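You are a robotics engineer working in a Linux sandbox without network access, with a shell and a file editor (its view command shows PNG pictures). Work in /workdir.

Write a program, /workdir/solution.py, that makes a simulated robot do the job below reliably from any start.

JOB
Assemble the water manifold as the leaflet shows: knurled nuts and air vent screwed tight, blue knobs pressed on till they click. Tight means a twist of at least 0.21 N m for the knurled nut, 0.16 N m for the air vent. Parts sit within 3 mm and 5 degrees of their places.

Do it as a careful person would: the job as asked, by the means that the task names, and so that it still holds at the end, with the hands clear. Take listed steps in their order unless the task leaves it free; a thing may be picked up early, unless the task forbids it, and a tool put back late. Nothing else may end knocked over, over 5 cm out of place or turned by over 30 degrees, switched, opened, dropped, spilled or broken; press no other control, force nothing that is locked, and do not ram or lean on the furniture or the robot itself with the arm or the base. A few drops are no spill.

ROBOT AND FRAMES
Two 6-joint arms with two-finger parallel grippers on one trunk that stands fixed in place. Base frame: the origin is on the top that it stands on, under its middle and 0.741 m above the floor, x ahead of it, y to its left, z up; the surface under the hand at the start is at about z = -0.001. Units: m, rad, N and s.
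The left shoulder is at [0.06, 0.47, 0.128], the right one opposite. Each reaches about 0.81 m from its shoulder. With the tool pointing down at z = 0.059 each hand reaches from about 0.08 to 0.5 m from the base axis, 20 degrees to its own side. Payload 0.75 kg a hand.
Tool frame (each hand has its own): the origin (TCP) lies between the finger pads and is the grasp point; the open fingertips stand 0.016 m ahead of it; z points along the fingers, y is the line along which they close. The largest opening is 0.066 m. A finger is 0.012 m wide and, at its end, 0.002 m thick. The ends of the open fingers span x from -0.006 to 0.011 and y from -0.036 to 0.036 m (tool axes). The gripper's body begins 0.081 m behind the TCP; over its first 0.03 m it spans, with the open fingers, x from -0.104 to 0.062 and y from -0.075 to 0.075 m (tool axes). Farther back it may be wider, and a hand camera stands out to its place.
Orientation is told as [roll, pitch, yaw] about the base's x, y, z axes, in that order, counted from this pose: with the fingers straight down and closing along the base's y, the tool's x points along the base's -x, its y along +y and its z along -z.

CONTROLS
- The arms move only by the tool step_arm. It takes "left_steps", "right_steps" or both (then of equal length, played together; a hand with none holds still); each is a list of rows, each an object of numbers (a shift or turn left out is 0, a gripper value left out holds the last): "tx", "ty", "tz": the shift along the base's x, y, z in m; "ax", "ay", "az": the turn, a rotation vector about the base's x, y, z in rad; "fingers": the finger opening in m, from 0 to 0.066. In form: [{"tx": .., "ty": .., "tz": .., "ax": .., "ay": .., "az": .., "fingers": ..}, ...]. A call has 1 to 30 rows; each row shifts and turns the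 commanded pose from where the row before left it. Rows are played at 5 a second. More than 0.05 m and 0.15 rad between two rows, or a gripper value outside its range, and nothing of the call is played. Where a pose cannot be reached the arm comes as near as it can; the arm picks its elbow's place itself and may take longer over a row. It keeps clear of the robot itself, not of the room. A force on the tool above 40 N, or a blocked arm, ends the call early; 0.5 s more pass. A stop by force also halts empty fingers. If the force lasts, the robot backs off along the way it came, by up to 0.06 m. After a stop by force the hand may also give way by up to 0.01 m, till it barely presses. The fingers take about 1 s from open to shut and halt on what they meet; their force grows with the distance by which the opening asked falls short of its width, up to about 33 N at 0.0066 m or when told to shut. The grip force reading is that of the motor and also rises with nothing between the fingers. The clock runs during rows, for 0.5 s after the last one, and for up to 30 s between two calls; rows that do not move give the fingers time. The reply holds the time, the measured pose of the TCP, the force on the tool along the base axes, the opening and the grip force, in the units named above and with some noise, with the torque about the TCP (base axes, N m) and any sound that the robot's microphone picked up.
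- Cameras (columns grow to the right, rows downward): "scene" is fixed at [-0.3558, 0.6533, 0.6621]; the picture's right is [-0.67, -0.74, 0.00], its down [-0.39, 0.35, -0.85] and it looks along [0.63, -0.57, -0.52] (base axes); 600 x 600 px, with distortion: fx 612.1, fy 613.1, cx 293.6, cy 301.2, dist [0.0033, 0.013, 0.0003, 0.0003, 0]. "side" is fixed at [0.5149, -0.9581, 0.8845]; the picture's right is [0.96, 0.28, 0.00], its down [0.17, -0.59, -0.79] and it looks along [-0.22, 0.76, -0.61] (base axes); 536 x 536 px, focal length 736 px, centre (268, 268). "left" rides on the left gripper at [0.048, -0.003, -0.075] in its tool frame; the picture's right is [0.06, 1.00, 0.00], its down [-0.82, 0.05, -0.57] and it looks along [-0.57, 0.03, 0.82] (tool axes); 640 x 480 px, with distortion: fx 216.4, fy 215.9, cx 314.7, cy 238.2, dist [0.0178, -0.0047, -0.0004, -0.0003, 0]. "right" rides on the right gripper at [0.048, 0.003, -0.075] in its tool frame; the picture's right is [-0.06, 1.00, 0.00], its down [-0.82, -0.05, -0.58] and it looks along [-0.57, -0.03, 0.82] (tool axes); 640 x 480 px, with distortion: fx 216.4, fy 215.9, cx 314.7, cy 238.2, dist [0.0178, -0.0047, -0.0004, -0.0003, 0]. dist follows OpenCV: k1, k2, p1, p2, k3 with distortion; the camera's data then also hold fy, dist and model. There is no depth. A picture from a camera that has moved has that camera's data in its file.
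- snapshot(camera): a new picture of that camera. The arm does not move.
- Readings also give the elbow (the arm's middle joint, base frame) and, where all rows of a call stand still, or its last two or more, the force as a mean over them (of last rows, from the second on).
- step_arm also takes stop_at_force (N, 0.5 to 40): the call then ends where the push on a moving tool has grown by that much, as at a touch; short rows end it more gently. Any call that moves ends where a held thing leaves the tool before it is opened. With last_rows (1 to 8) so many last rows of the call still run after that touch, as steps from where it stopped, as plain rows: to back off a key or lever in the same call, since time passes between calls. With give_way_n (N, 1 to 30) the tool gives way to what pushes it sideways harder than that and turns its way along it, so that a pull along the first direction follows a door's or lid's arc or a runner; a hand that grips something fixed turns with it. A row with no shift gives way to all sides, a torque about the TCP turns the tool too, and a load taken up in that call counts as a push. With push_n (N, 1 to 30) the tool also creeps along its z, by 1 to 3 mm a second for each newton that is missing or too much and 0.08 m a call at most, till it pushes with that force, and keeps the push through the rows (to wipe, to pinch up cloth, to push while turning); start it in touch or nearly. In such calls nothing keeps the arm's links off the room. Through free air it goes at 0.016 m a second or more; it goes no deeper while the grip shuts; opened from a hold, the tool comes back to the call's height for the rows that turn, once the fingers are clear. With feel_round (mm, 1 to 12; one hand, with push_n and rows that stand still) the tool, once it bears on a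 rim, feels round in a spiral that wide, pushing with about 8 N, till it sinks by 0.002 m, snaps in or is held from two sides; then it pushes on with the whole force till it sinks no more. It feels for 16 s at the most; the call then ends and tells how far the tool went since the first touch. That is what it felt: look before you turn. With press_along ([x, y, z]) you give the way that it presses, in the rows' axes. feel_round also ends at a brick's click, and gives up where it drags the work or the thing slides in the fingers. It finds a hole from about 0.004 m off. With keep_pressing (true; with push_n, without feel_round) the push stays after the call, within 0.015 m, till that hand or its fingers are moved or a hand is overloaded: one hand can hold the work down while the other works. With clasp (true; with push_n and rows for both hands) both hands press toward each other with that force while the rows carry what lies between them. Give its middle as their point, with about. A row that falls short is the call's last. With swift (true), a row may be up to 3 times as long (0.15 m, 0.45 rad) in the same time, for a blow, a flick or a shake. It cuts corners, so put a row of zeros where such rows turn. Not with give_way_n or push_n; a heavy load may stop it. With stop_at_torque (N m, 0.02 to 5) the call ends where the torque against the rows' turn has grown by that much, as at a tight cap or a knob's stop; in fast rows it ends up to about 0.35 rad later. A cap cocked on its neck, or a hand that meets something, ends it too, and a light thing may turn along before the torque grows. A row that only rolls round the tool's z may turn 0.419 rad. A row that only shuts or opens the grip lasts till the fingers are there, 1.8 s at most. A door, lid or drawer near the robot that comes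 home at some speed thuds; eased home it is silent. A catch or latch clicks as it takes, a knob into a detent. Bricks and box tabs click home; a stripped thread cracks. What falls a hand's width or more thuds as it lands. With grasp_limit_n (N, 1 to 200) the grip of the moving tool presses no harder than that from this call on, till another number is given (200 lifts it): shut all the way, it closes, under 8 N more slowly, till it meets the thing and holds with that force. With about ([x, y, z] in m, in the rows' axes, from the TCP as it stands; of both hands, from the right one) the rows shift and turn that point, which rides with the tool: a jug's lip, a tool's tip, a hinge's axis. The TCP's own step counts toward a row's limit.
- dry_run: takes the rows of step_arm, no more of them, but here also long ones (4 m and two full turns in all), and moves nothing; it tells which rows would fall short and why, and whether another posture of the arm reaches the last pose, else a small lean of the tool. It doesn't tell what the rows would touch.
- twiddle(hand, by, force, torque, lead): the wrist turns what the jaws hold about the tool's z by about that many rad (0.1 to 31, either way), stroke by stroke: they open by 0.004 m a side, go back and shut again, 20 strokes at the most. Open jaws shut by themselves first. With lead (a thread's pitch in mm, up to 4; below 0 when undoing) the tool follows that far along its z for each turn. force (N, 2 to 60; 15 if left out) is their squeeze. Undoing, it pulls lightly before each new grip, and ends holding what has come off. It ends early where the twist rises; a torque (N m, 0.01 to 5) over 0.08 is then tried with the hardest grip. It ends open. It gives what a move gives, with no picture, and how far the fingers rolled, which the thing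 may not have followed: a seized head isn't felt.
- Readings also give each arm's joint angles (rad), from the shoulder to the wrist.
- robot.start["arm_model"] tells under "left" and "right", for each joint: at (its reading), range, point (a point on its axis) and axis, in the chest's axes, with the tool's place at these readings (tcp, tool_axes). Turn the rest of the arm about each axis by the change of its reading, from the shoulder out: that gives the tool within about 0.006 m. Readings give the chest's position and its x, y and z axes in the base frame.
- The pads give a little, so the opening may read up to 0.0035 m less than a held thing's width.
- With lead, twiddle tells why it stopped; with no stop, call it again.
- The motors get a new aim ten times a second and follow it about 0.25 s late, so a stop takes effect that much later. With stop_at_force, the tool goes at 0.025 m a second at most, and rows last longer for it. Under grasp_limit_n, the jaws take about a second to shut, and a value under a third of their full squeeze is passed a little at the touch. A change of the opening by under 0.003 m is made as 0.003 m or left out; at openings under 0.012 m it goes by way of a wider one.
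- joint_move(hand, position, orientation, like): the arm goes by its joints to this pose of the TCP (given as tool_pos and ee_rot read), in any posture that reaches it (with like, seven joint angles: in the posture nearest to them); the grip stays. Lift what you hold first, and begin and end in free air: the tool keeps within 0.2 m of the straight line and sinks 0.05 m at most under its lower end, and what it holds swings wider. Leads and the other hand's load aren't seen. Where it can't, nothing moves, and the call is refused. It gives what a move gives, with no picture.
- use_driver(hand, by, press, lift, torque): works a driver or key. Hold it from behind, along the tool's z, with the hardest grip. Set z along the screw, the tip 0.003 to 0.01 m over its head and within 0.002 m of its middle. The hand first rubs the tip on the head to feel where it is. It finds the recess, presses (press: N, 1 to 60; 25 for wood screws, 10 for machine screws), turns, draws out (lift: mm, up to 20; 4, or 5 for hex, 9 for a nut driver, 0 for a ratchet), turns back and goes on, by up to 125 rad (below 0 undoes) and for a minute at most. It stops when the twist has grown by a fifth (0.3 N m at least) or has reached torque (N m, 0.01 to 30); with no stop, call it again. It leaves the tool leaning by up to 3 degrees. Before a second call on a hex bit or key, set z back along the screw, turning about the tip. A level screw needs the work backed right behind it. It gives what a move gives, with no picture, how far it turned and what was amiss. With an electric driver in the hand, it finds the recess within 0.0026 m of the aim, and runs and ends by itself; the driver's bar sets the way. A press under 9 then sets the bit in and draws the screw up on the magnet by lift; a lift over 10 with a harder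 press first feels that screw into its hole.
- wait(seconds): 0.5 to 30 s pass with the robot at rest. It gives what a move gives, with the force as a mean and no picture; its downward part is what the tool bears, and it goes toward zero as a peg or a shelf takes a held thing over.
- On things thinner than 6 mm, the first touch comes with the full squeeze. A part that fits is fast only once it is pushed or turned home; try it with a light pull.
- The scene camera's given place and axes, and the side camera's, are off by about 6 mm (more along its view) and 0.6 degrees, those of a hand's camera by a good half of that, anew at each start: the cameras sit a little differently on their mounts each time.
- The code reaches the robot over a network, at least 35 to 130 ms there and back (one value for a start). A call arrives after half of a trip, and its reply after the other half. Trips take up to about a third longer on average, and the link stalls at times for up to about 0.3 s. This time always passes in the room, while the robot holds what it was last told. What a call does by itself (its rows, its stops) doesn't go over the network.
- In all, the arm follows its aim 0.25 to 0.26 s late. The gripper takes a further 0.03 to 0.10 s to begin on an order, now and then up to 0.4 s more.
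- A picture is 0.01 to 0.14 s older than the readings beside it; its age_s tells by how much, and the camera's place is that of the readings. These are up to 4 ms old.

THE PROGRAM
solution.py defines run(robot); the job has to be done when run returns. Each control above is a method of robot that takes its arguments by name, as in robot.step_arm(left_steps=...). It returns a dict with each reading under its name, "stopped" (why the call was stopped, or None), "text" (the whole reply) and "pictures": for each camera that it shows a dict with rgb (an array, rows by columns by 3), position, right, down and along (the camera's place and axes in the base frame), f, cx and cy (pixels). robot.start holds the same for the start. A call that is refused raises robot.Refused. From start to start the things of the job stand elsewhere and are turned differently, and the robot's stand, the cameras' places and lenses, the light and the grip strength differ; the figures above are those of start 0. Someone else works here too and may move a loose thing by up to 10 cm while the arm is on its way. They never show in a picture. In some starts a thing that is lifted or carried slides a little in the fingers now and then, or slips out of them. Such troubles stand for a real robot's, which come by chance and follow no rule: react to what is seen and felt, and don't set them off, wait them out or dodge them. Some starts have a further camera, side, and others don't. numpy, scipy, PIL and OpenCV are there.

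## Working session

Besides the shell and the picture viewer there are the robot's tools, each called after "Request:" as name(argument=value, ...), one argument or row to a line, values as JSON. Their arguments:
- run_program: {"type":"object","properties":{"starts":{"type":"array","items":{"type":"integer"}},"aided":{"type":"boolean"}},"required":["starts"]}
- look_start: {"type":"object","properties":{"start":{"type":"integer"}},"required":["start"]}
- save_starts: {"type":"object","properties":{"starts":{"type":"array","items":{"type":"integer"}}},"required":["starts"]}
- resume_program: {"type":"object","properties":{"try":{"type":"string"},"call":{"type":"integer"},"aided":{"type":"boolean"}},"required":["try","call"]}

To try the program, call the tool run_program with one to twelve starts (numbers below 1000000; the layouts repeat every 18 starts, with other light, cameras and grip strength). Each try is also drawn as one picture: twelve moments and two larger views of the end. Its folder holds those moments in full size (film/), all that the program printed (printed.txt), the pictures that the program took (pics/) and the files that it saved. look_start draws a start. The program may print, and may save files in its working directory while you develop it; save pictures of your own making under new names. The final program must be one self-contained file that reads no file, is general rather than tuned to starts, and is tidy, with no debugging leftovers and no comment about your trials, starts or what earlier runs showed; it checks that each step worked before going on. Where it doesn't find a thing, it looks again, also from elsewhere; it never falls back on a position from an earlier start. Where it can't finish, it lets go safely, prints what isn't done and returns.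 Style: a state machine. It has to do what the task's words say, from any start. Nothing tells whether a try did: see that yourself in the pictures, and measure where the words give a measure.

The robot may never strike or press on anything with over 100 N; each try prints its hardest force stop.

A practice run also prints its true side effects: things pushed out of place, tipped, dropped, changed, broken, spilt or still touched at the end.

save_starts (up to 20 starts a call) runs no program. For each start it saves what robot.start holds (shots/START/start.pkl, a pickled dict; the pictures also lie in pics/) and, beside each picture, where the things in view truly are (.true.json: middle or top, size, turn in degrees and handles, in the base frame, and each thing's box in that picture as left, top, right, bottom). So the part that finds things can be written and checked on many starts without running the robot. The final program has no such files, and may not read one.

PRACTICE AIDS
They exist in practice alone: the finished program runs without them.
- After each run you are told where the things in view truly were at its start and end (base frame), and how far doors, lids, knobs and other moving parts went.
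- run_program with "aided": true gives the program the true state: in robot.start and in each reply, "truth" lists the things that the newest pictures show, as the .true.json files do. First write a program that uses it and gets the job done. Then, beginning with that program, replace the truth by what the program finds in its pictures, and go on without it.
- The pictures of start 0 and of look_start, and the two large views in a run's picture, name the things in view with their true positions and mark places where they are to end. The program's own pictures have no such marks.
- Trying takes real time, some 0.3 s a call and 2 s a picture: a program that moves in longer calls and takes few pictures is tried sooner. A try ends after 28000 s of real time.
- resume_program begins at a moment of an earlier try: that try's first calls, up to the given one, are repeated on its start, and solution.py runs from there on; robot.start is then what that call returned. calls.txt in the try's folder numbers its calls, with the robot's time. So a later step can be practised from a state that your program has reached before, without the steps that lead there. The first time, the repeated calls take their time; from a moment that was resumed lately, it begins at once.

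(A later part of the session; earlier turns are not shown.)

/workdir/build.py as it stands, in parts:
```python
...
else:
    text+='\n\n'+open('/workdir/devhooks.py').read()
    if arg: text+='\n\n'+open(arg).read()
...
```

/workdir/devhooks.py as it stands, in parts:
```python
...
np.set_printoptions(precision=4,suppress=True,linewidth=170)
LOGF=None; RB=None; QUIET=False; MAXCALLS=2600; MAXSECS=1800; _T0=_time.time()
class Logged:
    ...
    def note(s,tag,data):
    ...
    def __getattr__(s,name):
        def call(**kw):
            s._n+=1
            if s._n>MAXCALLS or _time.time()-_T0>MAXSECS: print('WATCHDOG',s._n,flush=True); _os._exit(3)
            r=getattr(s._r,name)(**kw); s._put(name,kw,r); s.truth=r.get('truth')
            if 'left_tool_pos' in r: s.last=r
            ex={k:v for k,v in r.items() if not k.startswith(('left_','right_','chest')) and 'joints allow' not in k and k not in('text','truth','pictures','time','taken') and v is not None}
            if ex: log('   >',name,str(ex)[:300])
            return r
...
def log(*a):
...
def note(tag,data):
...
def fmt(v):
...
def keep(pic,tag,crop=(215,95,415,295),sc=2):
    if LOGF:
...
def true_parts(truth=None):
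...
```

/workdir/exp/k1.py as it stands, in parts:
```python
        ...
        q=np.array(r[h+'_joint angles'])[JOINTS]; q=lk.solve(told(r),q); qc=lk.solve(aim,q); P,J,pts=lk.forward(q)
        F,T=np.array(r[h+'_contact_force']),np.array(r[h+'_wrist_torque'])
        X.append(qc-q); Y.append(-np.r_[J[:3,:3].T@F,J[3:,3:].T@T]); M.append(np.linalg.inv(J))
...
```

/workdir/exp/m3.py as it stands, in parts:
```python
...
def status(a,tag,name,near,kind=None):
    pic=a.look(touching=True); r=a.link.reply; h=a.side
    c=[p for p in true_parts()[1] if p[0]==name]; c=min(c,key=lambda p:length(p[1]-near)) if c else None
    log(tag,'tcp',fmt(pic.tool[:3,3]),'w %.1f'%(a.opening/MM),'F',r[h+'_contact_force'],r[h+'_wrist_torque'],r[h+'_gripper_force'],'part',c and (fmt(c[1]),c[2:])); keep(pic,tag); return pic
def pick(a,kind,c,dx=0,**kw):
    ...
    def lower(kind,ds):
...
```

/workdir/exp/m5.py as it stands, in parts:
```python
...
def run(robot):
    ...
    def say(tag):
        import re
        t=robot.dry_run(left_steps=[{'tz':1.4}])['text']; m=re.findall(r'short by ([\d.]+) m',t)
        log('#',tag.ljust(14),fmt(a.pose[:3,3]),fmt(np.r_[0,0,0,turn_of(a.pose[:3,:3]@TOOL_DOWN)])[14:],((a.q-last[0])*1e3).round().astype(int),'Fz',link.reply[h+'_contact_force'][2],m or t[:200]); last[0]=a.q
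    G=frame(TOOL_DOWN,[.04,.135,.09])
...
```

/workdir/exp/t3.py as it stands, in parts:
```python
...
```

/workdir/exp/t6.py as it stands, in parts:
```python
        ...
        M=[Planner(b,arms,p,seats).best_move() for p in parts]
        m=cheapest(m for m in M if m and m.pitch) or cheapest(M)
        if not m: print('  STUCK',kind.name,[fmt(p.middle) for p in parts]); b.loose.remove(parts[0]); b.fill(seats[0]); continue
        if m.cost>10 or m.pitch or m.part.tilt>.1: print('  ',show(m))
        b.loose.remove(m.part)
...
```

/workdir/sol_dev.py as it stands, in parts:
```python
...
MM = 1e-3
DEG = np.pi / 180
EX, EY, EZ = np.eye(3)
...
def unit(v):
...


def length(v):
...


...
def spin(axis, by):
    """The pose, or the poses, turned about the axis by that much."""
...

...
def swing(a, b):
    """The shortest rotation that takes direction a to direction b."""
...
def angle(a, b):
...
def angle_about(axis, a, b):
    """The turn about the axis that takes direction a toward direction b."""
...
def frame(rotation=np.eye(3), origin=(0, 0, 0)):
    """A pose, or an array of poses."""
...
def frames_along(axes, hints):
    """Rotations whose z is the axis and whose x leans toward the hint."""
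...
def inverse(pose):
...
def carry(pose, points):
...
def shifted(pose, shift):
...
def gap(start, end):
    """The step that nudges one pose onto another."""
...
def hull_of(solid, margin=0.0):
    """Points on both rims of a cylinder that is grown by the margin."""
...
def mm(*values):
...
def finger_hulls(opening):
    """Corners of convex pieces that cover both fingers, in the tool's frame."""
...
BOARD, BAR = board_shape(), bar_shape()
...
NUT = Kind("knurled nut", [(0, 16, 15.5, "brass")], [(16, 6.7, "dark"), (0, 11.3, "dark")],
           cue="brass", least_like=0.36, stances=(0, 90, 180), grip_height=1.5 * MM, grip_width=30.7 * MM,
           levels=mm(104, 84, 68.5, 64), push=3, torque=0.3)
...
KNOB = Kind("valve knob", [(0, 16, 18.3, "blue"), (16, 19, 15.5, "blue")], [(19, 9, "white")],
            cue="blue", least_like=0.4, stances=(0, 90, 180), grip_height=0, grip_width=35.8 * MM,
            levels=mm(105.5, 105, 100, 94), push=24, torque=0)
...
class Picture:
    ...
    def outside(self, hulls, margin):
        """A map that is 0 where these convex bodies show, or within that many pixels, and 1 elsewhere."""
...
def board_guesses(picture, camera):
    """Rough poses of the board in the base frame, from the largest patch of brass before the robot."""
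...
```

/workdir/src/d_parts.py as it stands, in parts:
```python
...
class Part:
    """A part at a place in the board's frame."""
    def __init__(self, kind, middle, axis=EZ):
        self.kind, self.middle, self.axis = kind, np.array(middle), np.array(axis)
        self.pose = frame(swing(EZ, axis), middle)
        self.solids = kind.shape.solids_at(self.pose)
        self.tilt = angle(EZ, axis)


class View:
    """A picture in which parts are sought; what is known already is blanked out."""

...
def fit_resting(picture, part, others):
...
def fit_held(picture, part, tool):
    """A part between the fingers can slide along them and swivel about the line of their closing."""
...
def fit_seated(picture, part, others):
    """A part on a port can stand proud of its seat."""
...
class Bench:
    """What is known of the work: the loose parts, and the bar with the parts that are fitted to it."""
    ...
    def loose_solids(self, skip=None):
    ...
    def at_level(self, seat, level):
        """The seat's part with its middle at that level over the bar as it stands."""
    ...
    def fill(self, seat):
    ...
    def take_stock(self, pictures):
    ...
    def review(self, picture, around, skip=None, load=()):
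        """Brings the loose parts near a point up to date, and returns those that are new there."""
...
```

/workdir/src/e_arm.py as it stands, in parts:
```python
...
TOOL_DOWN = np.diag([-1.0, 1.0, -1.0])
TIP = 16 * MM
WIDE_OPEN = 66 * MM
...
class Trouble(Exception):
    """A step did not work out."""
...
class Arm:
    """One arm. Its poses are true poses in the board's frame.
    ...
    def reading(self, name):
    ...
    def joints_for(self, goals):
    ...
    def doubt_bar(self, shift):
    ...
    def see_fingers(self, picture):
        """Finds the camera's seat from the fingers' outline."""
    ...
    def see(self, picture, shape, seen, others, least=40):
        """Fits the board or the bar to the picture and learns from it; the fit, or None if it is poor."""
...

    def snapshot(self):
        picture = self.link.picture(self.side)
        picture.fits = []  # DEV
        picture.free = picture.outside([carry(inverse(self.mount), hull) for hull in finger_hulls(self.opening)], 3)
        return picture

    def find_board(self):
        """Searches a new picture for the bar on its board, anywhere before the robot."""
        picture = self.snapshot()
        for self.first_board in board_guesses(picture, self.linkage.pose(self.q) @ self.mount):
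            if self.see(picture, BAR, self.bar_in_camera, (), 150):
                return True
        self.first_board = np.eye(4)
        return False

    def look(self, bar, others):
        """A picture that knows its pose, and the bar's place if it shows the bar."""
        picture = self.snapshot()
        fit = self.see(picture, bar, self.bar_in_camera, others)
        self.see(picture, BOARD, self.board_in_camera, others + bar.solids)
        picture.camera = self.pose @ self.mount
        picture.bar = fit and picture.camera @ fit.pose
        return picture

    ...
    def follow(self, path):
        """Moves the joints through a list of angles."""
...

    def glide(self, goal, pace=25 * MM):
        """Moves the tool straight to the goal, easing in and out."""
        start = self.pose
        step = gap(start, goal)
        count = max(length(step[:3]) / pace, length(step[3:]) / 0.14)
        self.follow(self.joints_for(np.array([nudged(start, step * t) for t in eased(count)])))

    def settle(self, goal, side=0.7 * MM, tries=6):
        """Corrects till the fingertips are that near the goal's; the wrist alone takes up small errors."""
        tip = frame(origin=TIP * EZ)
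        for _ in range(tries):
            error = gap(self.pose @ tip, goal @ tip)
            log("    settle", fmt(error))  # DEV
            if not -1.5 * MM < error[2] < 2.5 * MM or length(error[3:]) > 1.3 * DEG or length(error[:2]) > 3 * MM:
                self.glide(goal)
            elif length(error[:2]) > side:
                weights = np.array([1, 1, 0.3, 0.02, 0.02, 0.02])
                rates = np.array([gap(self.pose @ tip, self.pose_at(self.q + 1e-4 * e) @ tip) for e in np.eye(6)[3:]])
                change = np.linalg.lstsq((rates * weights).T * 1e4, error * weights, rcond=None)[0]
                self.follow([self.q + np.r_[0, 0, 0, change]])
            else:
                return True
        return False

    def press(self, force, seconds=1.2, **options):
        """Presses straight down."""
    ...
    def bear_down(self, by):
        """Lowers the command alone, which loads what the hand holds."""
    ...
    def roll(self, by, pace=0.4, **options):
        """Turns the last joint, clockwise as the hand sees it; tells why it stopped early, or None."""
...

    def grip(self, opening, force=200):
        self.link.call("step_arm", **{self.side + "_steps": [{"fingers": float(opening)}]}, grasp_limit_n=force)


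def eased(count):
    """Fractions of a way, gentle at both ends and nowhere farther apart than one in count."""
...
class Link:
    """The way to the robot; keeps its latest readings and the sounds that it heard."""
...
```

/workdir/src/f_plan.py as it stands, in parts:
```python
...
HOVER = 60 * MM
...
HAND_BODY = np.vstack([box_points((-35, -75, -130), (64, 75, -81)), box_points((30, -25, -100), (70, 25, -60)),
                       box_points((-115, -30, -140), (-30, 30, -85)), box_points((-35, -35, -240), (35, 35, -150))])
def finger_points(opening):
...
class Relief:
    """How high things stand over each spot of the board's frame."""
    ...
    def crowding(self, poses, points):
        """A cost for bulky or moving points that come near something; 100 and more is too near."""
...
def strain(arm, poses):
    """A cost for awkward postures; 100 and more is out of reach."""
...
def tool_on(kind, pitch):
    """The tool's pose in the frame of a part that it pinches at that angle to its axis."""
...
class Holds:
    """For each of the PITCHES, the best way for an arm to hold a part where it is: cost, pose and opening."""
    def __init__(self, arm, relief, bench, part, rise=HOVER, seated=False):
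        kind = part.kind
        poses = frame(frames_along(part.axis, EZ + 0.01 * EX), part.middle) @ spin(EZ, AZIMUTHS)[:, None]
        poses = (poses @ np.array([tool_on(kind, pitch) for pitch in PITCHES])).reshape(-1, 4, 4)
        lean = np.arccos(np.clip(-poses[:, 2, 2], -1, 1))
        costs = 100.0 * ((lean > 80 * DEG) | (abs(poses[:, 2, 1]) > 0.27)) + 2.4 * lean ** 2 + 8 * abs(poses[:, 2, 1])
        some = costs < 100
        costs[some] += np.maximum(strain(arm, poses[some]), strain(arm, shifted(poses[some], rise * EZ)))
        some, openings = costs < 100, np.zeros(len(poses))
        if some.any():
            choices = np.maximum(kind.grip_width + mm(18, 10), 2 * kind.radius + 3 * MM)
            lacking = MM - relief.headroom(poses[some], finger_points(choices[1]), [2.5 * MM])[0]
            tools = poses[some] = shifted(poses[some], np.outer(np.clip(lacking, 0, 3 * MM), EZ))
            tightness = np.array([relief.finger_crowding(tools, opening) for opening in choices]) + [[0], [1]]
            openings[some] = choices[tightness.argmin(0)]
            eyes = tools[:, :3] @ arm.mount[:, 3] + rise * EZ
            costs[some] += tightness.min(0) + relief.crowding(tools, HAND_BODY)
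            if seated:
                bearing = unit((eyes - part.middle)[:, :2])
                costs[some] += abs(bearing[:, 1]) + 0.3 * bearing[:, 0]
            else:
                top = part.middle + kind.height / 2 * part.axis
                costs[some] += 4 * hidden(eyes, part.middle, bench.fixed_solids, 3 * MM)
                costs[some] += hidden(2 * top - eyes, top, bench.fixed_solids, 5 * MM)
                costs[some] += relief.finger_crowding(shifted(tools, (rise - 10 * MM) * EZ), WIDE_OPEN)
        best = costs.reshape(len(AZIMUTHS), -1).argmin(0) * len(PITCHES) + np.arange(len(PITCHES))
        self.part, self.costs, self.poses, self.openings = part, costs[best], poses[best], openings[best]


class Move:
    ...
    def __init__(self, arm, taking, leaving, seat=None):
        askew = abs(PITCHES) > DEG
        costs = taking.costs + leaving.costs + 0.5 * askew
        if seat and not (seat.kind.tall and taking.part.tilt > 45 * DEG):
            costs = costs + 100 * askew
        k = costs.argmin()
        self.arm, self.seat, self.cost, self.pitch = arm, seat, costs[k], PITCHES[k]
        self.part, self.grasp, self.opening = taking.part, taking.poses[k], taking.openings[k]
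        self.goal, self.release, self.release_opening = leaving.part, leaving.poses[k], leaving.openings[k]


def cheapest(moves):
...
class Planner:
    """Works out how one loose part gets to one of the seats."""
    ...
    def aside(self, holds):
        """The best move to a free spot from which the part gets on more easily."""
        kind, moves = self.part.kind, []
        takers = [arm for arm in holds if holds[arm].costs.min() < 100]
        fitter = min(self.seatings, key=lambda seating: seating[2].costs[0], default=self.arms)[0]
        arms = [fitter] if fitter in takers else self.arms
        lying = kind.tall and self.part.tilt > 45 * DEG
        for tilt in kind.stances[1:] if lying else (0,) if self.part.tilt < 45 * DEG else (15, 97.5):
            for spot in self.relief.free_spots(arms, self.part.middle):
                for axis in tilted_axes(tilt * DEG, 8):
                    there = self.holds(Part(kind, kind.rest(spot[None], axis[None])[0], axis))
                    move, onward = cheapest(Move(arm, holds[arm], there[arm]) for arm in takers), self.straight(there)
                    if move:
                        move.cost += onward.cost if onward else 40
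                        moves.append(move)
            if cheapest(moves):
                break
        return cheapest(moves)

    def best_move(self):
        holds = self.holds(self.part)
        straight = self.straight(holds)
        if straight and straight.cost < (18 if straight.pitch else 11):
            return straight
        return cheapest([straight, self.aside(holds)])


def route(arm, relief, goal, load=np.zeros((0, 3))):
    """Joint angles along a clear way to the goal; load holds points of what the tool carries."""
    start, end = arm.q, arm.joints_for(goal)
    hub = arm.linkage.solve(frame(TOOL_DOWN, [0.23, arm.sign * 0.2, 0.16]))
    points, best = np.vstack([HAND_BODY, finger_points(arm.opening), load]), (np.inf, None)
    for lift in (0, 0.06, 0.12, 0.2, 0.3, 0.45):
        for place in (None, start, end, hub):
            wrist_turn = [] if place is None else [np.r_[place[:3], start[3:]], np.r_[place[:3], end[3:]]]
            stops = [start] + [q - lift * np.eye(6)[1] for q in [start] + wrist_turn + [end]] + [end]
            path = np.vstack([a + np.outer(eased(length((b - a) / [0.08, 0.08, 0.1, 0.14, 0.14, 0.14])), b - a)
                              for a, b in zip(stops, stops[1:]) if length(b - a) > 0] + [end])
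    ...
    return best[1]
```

```bash
cd /workdir && python3 - <<'E'
p='src/f_plan.py'; s=open(p).read()
s=s.replace("costs = taking.costs + leaving.costs + 0.5 * askew","costs = taking.costs + leaving.costs + 2.5 * askew")
s=s.replace("abs(bearing[:, 1]) + 0.3 * bearing[:, 0]","abs(bearing[:, 1]) + 0.3 * bearing[:, 0] + 3 * (eyes[:, 2] < 0.14)")
s=s.replace("move.cost += onward.cost if onward else 40","move.cost += 2 + min(onward.cost if onward else 40, 40)")
a=s.index('    def best_move'); b=s.index('def route(')
s=s[:a]+'''    def best_move(self):
        """Its rank puts awkward parts first, while the ports around are still bare."""
        holds = self.holds(self.part)
        move = self.straight(holds)
        if not move or move.cost > 12:
            move = cheapest([move, self.aside(holds)])
        if move:
            awkward = all(hold.costs[0] >= 100 for hold in holds.values())
            move.rank = (not awkward, awkward and move.seat is not None, move.cost)
        return move


'''+s[b:]
open(p,'w').write(s)
p='exp/t6.py'; s=open(p).read()
s=s.replace("m=cheapest(m for m in M if m and m.pitch) or cheapest(M)","m=min(filter(None,M),key=lambda m:m.rank,default=None)").replace("if m.cost>10 or m.pitch or m.part.tilt>.1","if m.cost>14 or (m.pitch and m.part.kind.tall)")
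open(p,'w').write(s)
E
cat > src/g_job.py <<'E'
from f_plan import *


# ---------------------------------------------------------------- the job

class State(Enum):
    ORIENT = auto()
    SURVEY = auto()
    CHOOSE = auto()
    APPROACH = auto()
    PICK = auto()
    SET_ASIDE = auto()
    PUT_ON = auto()
    PRESS_HOME = auto()
    SCREW = auto()
    CHECK = auto()
    RECOVER = auto()
    RETREAT = auto()
    END = auto()


def hand_pose(x, y, z, yaw=0, lean=0):
    """The tool at a place, turned to the left and leaning its fingers forward by so many degrees."""
    return shifted(spin(EZ, yaw * DEG) @ spin(EY, -lean * DEG) @ frame(TOOL_DOWN), [x, y, z])


class Job:
    """The state machine: each state is a method that does its step, checks it and names the next state."""

    MOST_STEPS, MOST_SETBACKS = 400, 8

    def __init__(self, robot):
        self.link, self.bench = Link(robot), Bench()
        self.arms = [Arm(self.link, side) for side in ("left", "right")]
        self.arm = self.move = self.held = self.seat = None
        self.setbacks, self.fastened = 0, False

    def run(self):
        state = State.ORIENT
        for step in range(self.MOST_STEPS + 1):
            if step == self.MOST_STEPS or self.setbacks > self.MOST_SETBACKS:
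                state = State.RETREAT
            trace(self, state)  # DEV
            try:
                state = getattr(self, state.name.lower())()
            except Trouble as trouble:
                print(f"{state.name.lower()}: {trouble}")
                log("TROUBLE", trouble)  # DEV
                self.setbacks += 1
                state = {State.ORIENT: State.ORIENT, State.RETREAT: State.END}.get(state, State.RECOVER)
            if state is State.END:
                break
        for seat in self.bench.open_seats:
            print(f"Not done: the {seat.kind.name} at {seat.middle[1] / MM:+.0f} mm along the bar.")
        if not self.bench.open_seats:
            print("The manifold is assembled.")

    # ---- helpers

    def relief(self):
        return Relief(self.bench, self.arms)

    @staticmethod
    def parking_pose(arm):
        return inverse(arm.board) @ hand_pose(0.25, 0.42 * arm.sign, 0.25, -30 * arm.sign)

    def use(self, arm):
        """Parks the arm at work, unless it is this one."""
        if self.arm not in (None, arm):
            self.travel(self.parking_pose(self.arm))
        self.arm = arm

    def travel(self, goal):
        load = [hull_of(solid)[::2] for solid in self.held.solids] if self.held else []
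        self.arm.follow(route(self.arm, self.relief(), goal, load))

    def rise(self, by):
        self.arm.glide(shifted(self.arm.pose, by * EZ), 15 * MM)

    def lower_to(self, goal):
        """Comes down on the goal from straight above."""
        above = self.arm.pose[2, 3] - goal[2, 3]
        for height in mm(45, 22, 6):
            if above > height + 3 * MM:
                self.arm.glide(shifted(goal, height * EZ), 12 * MM)
        self.arm.glide(goal)
        self.arm.settle(goal)

    def carried(self):
        return self.held.moved(self.arm.pose)

    def look(self, others=()):
        load = self.carried().solids if self.held else []
        picture = self.arm.look(self.bench.shape, self.bench.loose_solids() + load + list(others))
        if picture.bar is not None:
            self.bench.bar = picture.bar
        note("cam", (self.arm.side, picture.camera, self.arm.mount, self.bench.bar, len(self.bench.fitted)))  # DEV
        return picture

    def look_at_bar(self, others=()):
        for _ in range(2):
            picture = self.look(others)
            if picture.bar is not None:
                return picture
            keep(picture, "nobar", None, 1)  # DEV
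            self.arm.doubt_bar(4 * MM)
        raise Trouble("the bar is not where it was")

    def check_hold(self, picture):
        """Sees how the held part sits between the fingers now."""
        part, score = fit_held(picture, self.carried(), self.arm.pose)
        before = self.held  # DEV
        if score > 0.3:
            self.held = part.moved(inverse(self.arm.pose))
        log("  held %.2f" % score, fmt(self.held.middle), "change", fmt(self.held.middle - before.middle), "%.1f" % (angle_about(EY, before.axis, self.held.axis) / DEG), versus(part))  # DEV
        keep(picture, "held")  # DEV

    def tool_for(self, goal):
        """The tool's pose, near the planned one, that has the held part at the goal."""
        tool = self.move.release
        axis = self.held.moved(tool).axis
        if angle(axis, goal.axis) > 3 * DEG:
            tool = frame(swing(axis, goal.axis)) @ tool
        return shifted(tool, goal.middle - self.held.moved(tool).middle)

    def let_go(self, opening):
        self.held = None
        self.arm.grip(opening)

    def upright_hold(self, level):
        """The pose in which the hand takes the part on the seat from straight above."""
        part, arm = self.bench.at_level(self.seat, level), self.arm
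        if angle(arm.pose[:3, 2], -EZ) < 10 * DEG:
            return frame(frames_along(EZ, -arm.pose[:3, 0]), part.middle) @ tool_on(part.kind, 0)
        return self.best_hold(level)

    def best_hold(self, level):
        return Holds(self.arm, self.relief(), self.bench, self.bench.at_level(self.seat, level), 25 * MM, True).poses[0]

    def plan(self, part):
        seats = [seat for seat in self.bench.open_seats if seat.kind is part.kind]
        return Planner(self.bench, self.arms, part, seats).best_move()

    # ---- states

    def orient(self):
        """Each arm finds its fingers and the board in its camera's pictures."""
        for arm, other in (self.arms[::-1], self.arms):
            other.swing_to(self.parking_pose(other))
            self.arm = arm
            arm.grip(WIDE_OPEN)
            for x, y, lean in ((0.2, 0.07, 0), (0.26, 0.05, 0), (0.17, 0.14, -10), (0.24, 0.16, 10)):
                arm.swing_to(inverse(arm.board) @ hand_pose(x, y * arm.sign, 0.24, 0, lean))
                if arm.find_board(self.bench.shape):
                    break
            else:
                raise Trouble(f"the {arm.side} hand does not see the manifold")
        return State.SURVEY

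    def survey(self):
        """Both hands look over their halves of the bench; after a setback, from other places."""
        pictures, turned = [], (0, -25, 25)[self.setbacks % 3]
        for arm in sorted(self.arms, key=lambda arm: arm is not self.arm):
            self.use(arm)
            arm.grip(WIDE_OPEN)
            arm.doubt_bar(2 * MM)
            nearest, y = max(-0.12, 0.19 - arm.board[0, 3]), (0.13, 0.2)[self.setbacks % 2] * arm.sign
            for x, lean in ((max(nearest, -0.06), 0), (nearest, -22), (0.02, 22)):
                pose = hand_pose(x, y, 0.2, turned, lean)
                if strain(arm, pose[None]) + self.relief().crowding(pose[None], HAND_BODY) < 100:
                    self.travel(pose)
                    pictures.append(self.look())
        self.bench.take_stock(pictures)
        for part in self.bench.loose: log("  found", part.kind.name, fmt(part.middle), round(part.tilt / DEG), versus(part), part.info)  # DEV
        return State.CHOOSE

    def choose(self):
        """Takes up the leaflet's next step."""
        self.seat = None
        if not self.bench.open_seats:
            return State.RETREAT
        kind = self.bench.open_seats[0].kind
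        moves = [self.plan(part) for part in self.bench.loose if part.kind is kind]
        self.move = min(filter(None, moves), key=lambda move: move.rank, default=None)
        if not self.move:
            raise Trouble(f"no {kind.name} is in {'reach' if moves else 'sight'}")
        return State.APPROACH

    def approach(self):
        """Looks at the part from just above the grasp, since it may have been moved."""
        for _ in range(4):
            move = self.move
            log("  move", show(move))  # DEV
            self.use(move.arm)
            self.arm.grip(WIDE_OPEN)
            self.travel(shifted(move.grasp, HOVER * EZ))
            picture = self.look()
            part = self.bench.find_again(picture, move.part)
            keep(picture, "hover", None, 1)  # DEV
            self.move = part and self.plan(part)
            if not self.move:
                raise Trouble(f"the {move.part.kind.name} is not where it was")
            step = gap(move.grasp, self.move.grasp)
            if self.move.arm is move.arm and length(step[:3]) < 10 * MM and length(step[3:]) < 18 * DEG:
                return State.PICK
        raise Trouble(f"the {part.kind.name} is not seen clearly")

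    def pick(self):
        arm, move, kind = self.arm, self.move, self.move.part.kind
        arm.grip(move.opening)
        self.lower_to(move.grasp)
        part = move.part.moved(inverse(arm.pose))
        arm.grip(0)
        log("  width %.1f" % (arm.opening / MM), arm.reading("gripper_force"), fmt(part.middle))  # DEV
        if abs(arm.opening - kind.grip_width) > 3 * MM:
            arm.grip(move.opening)
            raise Trouble(f"the fingers missed the {kind.name}")
        self.bench.loose.remove(move.part)
        self.held = Part(kind, part.middle * [1, 0, 1], unit(part.axis * [1, 0, 1]))
        self.rise(HOVER - 5 * MM)
        return State.PUT_ON if move.seat else State.SET_ASIDE

    def set_aside(self):
        move = self.move
        self.travel(shifted(self.tool_for(move.goal), HOVER * EZ))
        picture = self.look()
        self.check_hold(picture)
        self.bench.review(picture, move.goal.middle, load=self.carried().solids)
        if any(length(part.middle - move.goal.middle) < 42 * MM for part in self.bench.loose):
            raise Trouble("the free spot has been taken")
        self.lower_to(self.tool_for(move.goal))
        self.let_go(move.release_opening)
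        self.bench.loose.append(move.goal)
        self.rise(HOVER - 5 * MM)
        return State.CHOOSE

    def put_on(self):
        """Lines the part up over its port by sight and feels it in."""
        arm, bench, kind = self.arm, self.bench, self.held.kind
        self.seat, self.fastened = self.move.seat, False
        self.travel(self.tool_for(bench.at_level(self.seat, kind.clear_z + 14 * MM)))
        for _ in range(3):
            self.check_hold(self.look_at_bar())
            goal = self.tool_for(bench.at_level(self.seat, kind.clear_z + 6 * MM))
            step = gap(arm.pose, goal)
            arm.glide(goal, 8 * MM)
            if length(step[:2]) < 4 * MM and length(step[3:]) < 4 * DEG:
                break
        arm.settle(goal)
        arm.glide(self.tool_for(bench.at_level(self.seat, kind.entry_z)), 6 * MM)
        straight = angle(arm.pose[:3, 2], -EZ) < 6 * DEG
        force, level = (kind.push, kind.home_z) if straight and not kind.torque else (min(kind.push, 4), kind.loose_z)
        self.link.heard = ""
        arm.press(3, 1.2 + (kind is NUT))
        for _ in range(3):
            arm.press(force, feel_round=3)
            proud = (self.carried().middle - bench.at_level(self.seat, level).middle)
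            log("  proud", fmt(proud), arm.reading("contact_force"))  # DEV
            if proud[2] < 2.5 * MM:
                break
        self.fastened = not kind.torque and straight and (kind is not KNOB or "snap" in self.link.heard)
        self.let_go(kind.grip_width + 12 * MM)
        return State.SCREW if straight and kind.torque else State.CHECK

    def press_home(self):
        arm, kind = self.arm, self.seat.kind
        arm.grip(kind.grip_width + 16 * MM)
        self.lower_to(self.upright_hold(self.level))
        arm.grip(0)
        self.link.heard = ""
        arm.press(kind.push + 2 * min(self.setbacks, 3), feel_round=2)
        self.fastened = True
        arm.grip(kind.grip_width + 12 * MM)
        return State.CHECK

    def screw(self):
        """Runs the part down with a light grip, stroke by stroke, and tightens it with a hard one."""
        arm, kind = self.arm, self.seat.kind
        level, opening = kind.home_z + 2.5 * MM, kind.grip_width + 10 * MM
        arm.grip(opening)
        if arm.pose[2, 3] > self.upright_hold(level)[2, 3] + 8 * MM:
            self.lower_to(self.upright_hold(level))
        first, last = rolling_range(arm, self.relief())
        turned, snug = 0, False
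        for _ in range(14):
            if not snug or last - arm.rolled < 1.5:
                arm.roll(first - arm.rolled)
            arm.settle(self.upright_hold(level), MM, 3)
            arm.grip(0, 200 if snug else 9)
            if abs(arm.opening - kind.grip_width) > 3 * MM:
                break
            start = arm.rolled
            if snug:
                stopped = arm.roll(1.2, 0.04, stop_at_torque=kind.torque)
            else:
                arm.bear_down(3 * MM)
                stopped = arm.roll(last - start, 0.3, stop_at_torque=0.12)
                if not stopped:
                    arm.bear_down(-3 * MM)
            turned += arm.rolled - start
            log("  stroke %.2f of %.1f" % (arm.rolled - start, turned), snug, "w %.1f" % (arm.opening / MM), fmt(arm.pose[:3, 3] - self.upright_hold(level)[:3, 3]), arm.reading("contact_force"), arm.reading("wrist_torque"))  # DEV
            self.fastened, snug = snug and bool(stopped), bool(stopped)
            arm.grip(opening)
            if self.fastened or turned > 34:
                break
        arm.grip(opening)
        return State.CHECK

    def check(self):
        """Draws back and sees how the part sits on its port."""
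        arm, bench, seat, kind = self.arm, self.bench, self.seat, self.seat.kind
        for each in self.arms:
            each.doubt_bar(0.5 * MM)
        self.rise(max(0.118 - carry(arm.pose, TIP * EZ)[2], 5 * MM))
        bench.loose.append(bench.at_level(seat, kind.loose_z))
        try:
            arm.grip(WIDE_OPEN)
            self.travel(self.best_hold(0.121))
            picture = self.look_at_bar()
        finally:
            bench.loose.pop()
        home = bench.at_level(seat, kind.home_z)
        part, score = fit_seated(picture, home, bench.fixed_solids)
        self.level = kind.home_z + (part.middle - home.middle)[2]
        log("  CHECK", kind.name, "%.2f level %.1f" % (score, self.level / MM), self.fastened, versus(part))  # DEV
        keep(picture, "check")  # DEV
        if score < 0.3:
            self.seat = None
            raise Trouble(f"the {kind.name} is not on its port")
        if self.fastened and self.level < kind.home_z + 2.5 * MM:
            bench.fill(seat)
            self.setbacks = 0
            return State.CHOOSE
        self.setbacks += 1
        return State.SCREW if kind.torque else State.PRESS_HOME

    def recover(self):
        arm = self.arm
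        if self.held and abs(arm.opening - self.held.kind.grip_width) < 3 * MM:
            self.rise(20 * MM)
            return State.PUT_ON if self.move.seat else State.SET_ASIDE
        if self.held:
            self.seat = None
        self.let_go(min(max(arm.opening + 10 * MM, 30 * MM), WIDE_OPEN))
        if self.seat:
            return State.CHECK
        if arm.pose[2, 3] < 0.06:
            self.rise(50 * MM)
        return State.SURVEY

    def retreat(self):
        self.use(None)
        return State.END


def run(robot):
    Job(robot).run()
E
python3 - <<'E'
p='src/f_plan.py'; s=open(p).read()
s=s.replace("def route(arm, relief, goal, load=np.zeros((0, 3))):","def route(arm, relief, goal, load):").replace("finger_points(arm.opening), load])","finger_points(arm.opening), *load])")
s+='''

def rolling_range(arm, relief):
    """How far the hand can roll either way where it stands, as the first and the last reading."""
    rolls = np.linspace(-2.8, 2.8, 57)
    poses = arm.pose @ spin(EZ, rolls - arm.rolled)
    blocked = rolls[relief.crowding(poses, HAND_BODY) >= 100]
    return (max(blocked[blocked < arm.rolled] + 0.2, default=rolls[0]),
            min(blocked[blocked > arm.rolled] - 0.2, default=rolls[-1]))
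'''
open(p,'w').write(s)
p='src/d_parts.py'; s=open(p).read()
s=s.replace('''        self.tilt = angle(EZ, axis)
''','''        self.tilt = angle(EZ, axis)

    def moved(self, pose):
        return Part(self.kind, carry(pose, self.middle), pose[:3, :3] @ self.axis)
''')
s+='''
    def find_again(self, picture, part):
        """The part as a picture from nearby shows it, or None if it has gone."""
        found = [new for new in self.review(picture, part.middle, skip=part) if new.kind is part.kind]
        nearest = min(found, key=lambda new: length(new.middle - part.middle), default=None)
        if nearest is None or length(nearest.middle - part.middle) > 15 * MM:
            exact, score = fit_resting(picture, part, self.fixed_solids)
            log("  again: unseen %.2f" % score, versus(exact))  # DEV
            if score < 0.5:
                return nearest
        else:
            self.loose.remove(nearest)
            exact, score = fit_resting(picture, nearest, self.fixed_solids)
            log("  again %.2f" % score, versus(nearest), versus(exact), nearest.info)  # DEV
            if score < 0.3:
                exact = nearest
        self.loose.append(exact)
        return exact
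'''
open(p,'w').write(s)
p='src/e_arm.py'; s=open(p).read()
a=s.index('    def snapshot('); b=s.index('    def look(')
s=s[:a]+'''    def mask_fingers(self, picture):
        picture.free = picture.outside([carry(inverse(self.mount), hull) for hull in finger_hulls(self.opening)], 3)
        picture.fits = []  # DEV

    def find_board(self, bar):
        """Searches a new picture for the fingers, and for the bar on its board anywhere before the robot."""
        picture, before = self.link.picture(self.side), self.first_board
        if self.see_fingers(picture):
            self.mask_fingers(picture)
            for self.first_board in board_guesses(picture, self.linkage.pose(self.q) @ self.mount):
                if self.see(picture, bar, self.bar_in_camera, (), 150):
                    self.see(picture, BOARD, self.board_in_camera, bar.solids)
                    return True
        self.first_board = before
        return False

'''+s[b:]
s=s.replace("        picture = self.snapshot()\n","        picture = self.link.picture(self.side)\n        self.mask_fingers(picture)\n")
s=s.replace('''    def glide(''','''    def swing_to(self, goal):
        change = self.joints_for(goal) - self.q
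        self.follow(self.q + np.outer(eased(abs(change).max() / 0.11), change))

    def glide(''')
s=s.replace('''    def grip(self, opening, force=200):
        self''','''    def grip(self, opening, force=200):
        if abs(opening - self.opening) > MM:
            self''')
s=s.replace("def settle(self, goal, side=0.7 * MM, tries=6)","def settle(self, goal, side=0.8 * MM, tries=4)")
open(p,'w').write(s)
p='devhooks.py'; s=open(p).read()
s=s.replace("MAXSECS=1800","MAXSECS=5400").replace("s.truth=r.get('truth')\n","s.truth=r.get('truth') or s.truth\n")
s+='''def versus(part):
    if not RB or not RB.truth: return ''
    try: T=[t for t in true_parts()[1] if t[0]==part.kind.name]
    except IndexError: return ''
    if not T: return '(no truth)'
    t=min(T,key=lambda t:length(t[1]-part.middle)); return 'err%s t%d/%s'%(fmt(part.middle-t[1]),round(part.tilt/DEG),t[2]) if length(t[1]-part.middle)<.03 else '(no truth)'
def show(m):
    return '%s %s %s t%d -> %s cost %.1f pitch %d lean %d/%d open %d'%(m.arm.side[0],m.part.kind.name[-6:],fmt(m.part.middle),m.part.tilt/DEG,'seat %d'%(m.seat.middle[1]/MM) if m.seat else 'ASIDE '+fmt(m.goal.middle),m.cost,m.pitch/DEG,angle(-EZ,m.grasp[:3,2])/DEG,angle(-EZ,m.release[:3,2])/DEG,m.opening/MM)
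def trace(job,state):
    log('==',state.name,'t%d'%job.link.reply['time'],'real %d cpu %d'%(_time.time()-_T0,_time.process_time()))
'''
open(p,'w').write(s)
E
python3 build.py; cd exp; OMP_NUM_THREADS=1 timeout 550 python3 t6.py ../runs/016_start* | head -80
```

```text
1751 lines
../runs/016_start18 13 0.606
   l insert [83.6 196.6 23.0] t0 -> ASIDE [75.0 -82.5 23.0] cost 9.7 pitch -29 lean 29/29 open 29
   r r vent [-165.7 -202.6 11.3] t106 -> seat -136 cost 9.8 pitch 59 lean 47/59 open 47
  steps 14 t 4
../runs/016_start20 13 0.606
   l insert [-210.3 -42.5 1.1] t104 -> ASIDE [67.5 155.0 9.1] cost 34.5 pitch -120 lean 21/16 open 29
   l insert [67.5 155.0 9.1] t104 -> seat -80 cost 14.4 pitch -67 lean 36/67 open 29
  steps 17 t 8
../runs/016_start21 13 0.606
   l insert [-214.6 250.8 1.1] t104 -> seat 100 cost 11.1 pitch 67 lean 36/67 open 29
   l ed nut [153.9 258.1 6.9] t30 -> ASIDE [52.5 170.0 8.0] cost 14.4 pitch 37 lean 6/37 open 48
   r r vent [125.7 -232.2 14.7] t90 -> seat -136 cost 8.9 pitch 45 lean 45/45 open 47
  steps 16 t 5
../runs/016_start23 13 0.606
   l ed nut [165.6 6.2 3.7] t16 -> ASIDE [50.0 127.5 8.0] cost 15.3 pitch 37 lean 21/37 open 48
  steps 16 t 5
../runs/016_start24 13 0.606
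   l insert [-202.2 253.1 1.1] t103 -> seat 100 cost 11.2 pitch 67 lean 36/67 open 29
   l insert [140.5 91.3 23.0] t0 -> ASIDE [45.0 -22.5 23.0] cost 8.8 pitch -14 lean 14/14 open 29
   l ed nut [160.5 238.1 5.0] t23 -> ASIDE [7.5 12.5 8.0] cost 19.0 pitch 37 lean 14/37 open 48
   r r vent [-243.6 -126.5 6.7] t89 -> seat -136 cost 10.1 pitch 59 lean 33/59 open 47
  steps 17 t 6
../runs/016_start28 13 0.606
   l insert [-206.0 133.5 1.1] t104 -> seat 100 cost 10.8 pitch 67 lean 36/67 open 29
   r r vent [-141.4 -251.8 15.3] t85 -> seat -136 cost 10.6 pitch 67 lean 18/67 open 47
  steps 17 t 7
../runs/016_start29 13 0.606
   r insert [-162.8 82.5 15.0] t0 -> ASIDE [32.5 -92.5 23.0] cost 13.1 pitch 22 lean 22/22 open 29
   l insert [-217.2 213.3 1.1] t104 -> seat 100 cost 11.5 pitch 67 lean 36/67 open 29
   r r vent [191.8 -209.9 7.9] t94 -> ASIDE [52.5 -90.0 14.7] cost 16.4 pitch -90 lean 15/0 open 47
   r r vent [52.5 -90.0 14.7] t89 -> seat -136 cost 8.0 pitch 59 lean 30/59 open 47
  steps 18 t 8
../runs/016_start30 13 0.606
   l insert [-205.9 225.8 1.1] t104 -> seat 100 cost 11.0 pitch 67 lean 36/67 open 29
  steps 15 t 5
../runs/016_start31 13 0.606
   l insert [-204.2 240.1 1.1] t104 -> seat 100 cost 10.9 pitch 67 lean 36/67 open 29
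   r r vent [118.8 -251.2 14.7] t89 -> seat -136 cost 8.9 pitch 59 lean 30/59 open 47
  steps 13 t 4
../runs/016_start32 13 0.606
   l insert [-214.3 199.4 1.1] t104 -> seat 100 cost 11.2 pitch 67 lean 36/67 open 29
   r r vent [97.0 -222.8 14.7] t89 -> seat -136 cost 7.9 pitch 52 lean 37/52 open 47
  steps 14 t 4
```

```bash
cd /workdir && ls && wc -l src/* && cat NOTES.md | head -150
```

```text
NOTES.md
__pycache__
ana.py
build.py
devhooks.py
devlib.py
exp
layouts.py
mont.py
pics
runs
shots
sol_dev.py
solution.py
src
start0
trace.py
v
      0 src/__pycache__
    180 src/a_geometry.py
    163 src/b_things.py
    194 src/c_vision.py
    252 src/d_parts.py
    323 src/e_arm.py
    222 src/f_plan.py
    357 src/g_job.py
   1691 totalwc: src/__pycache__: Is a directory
```

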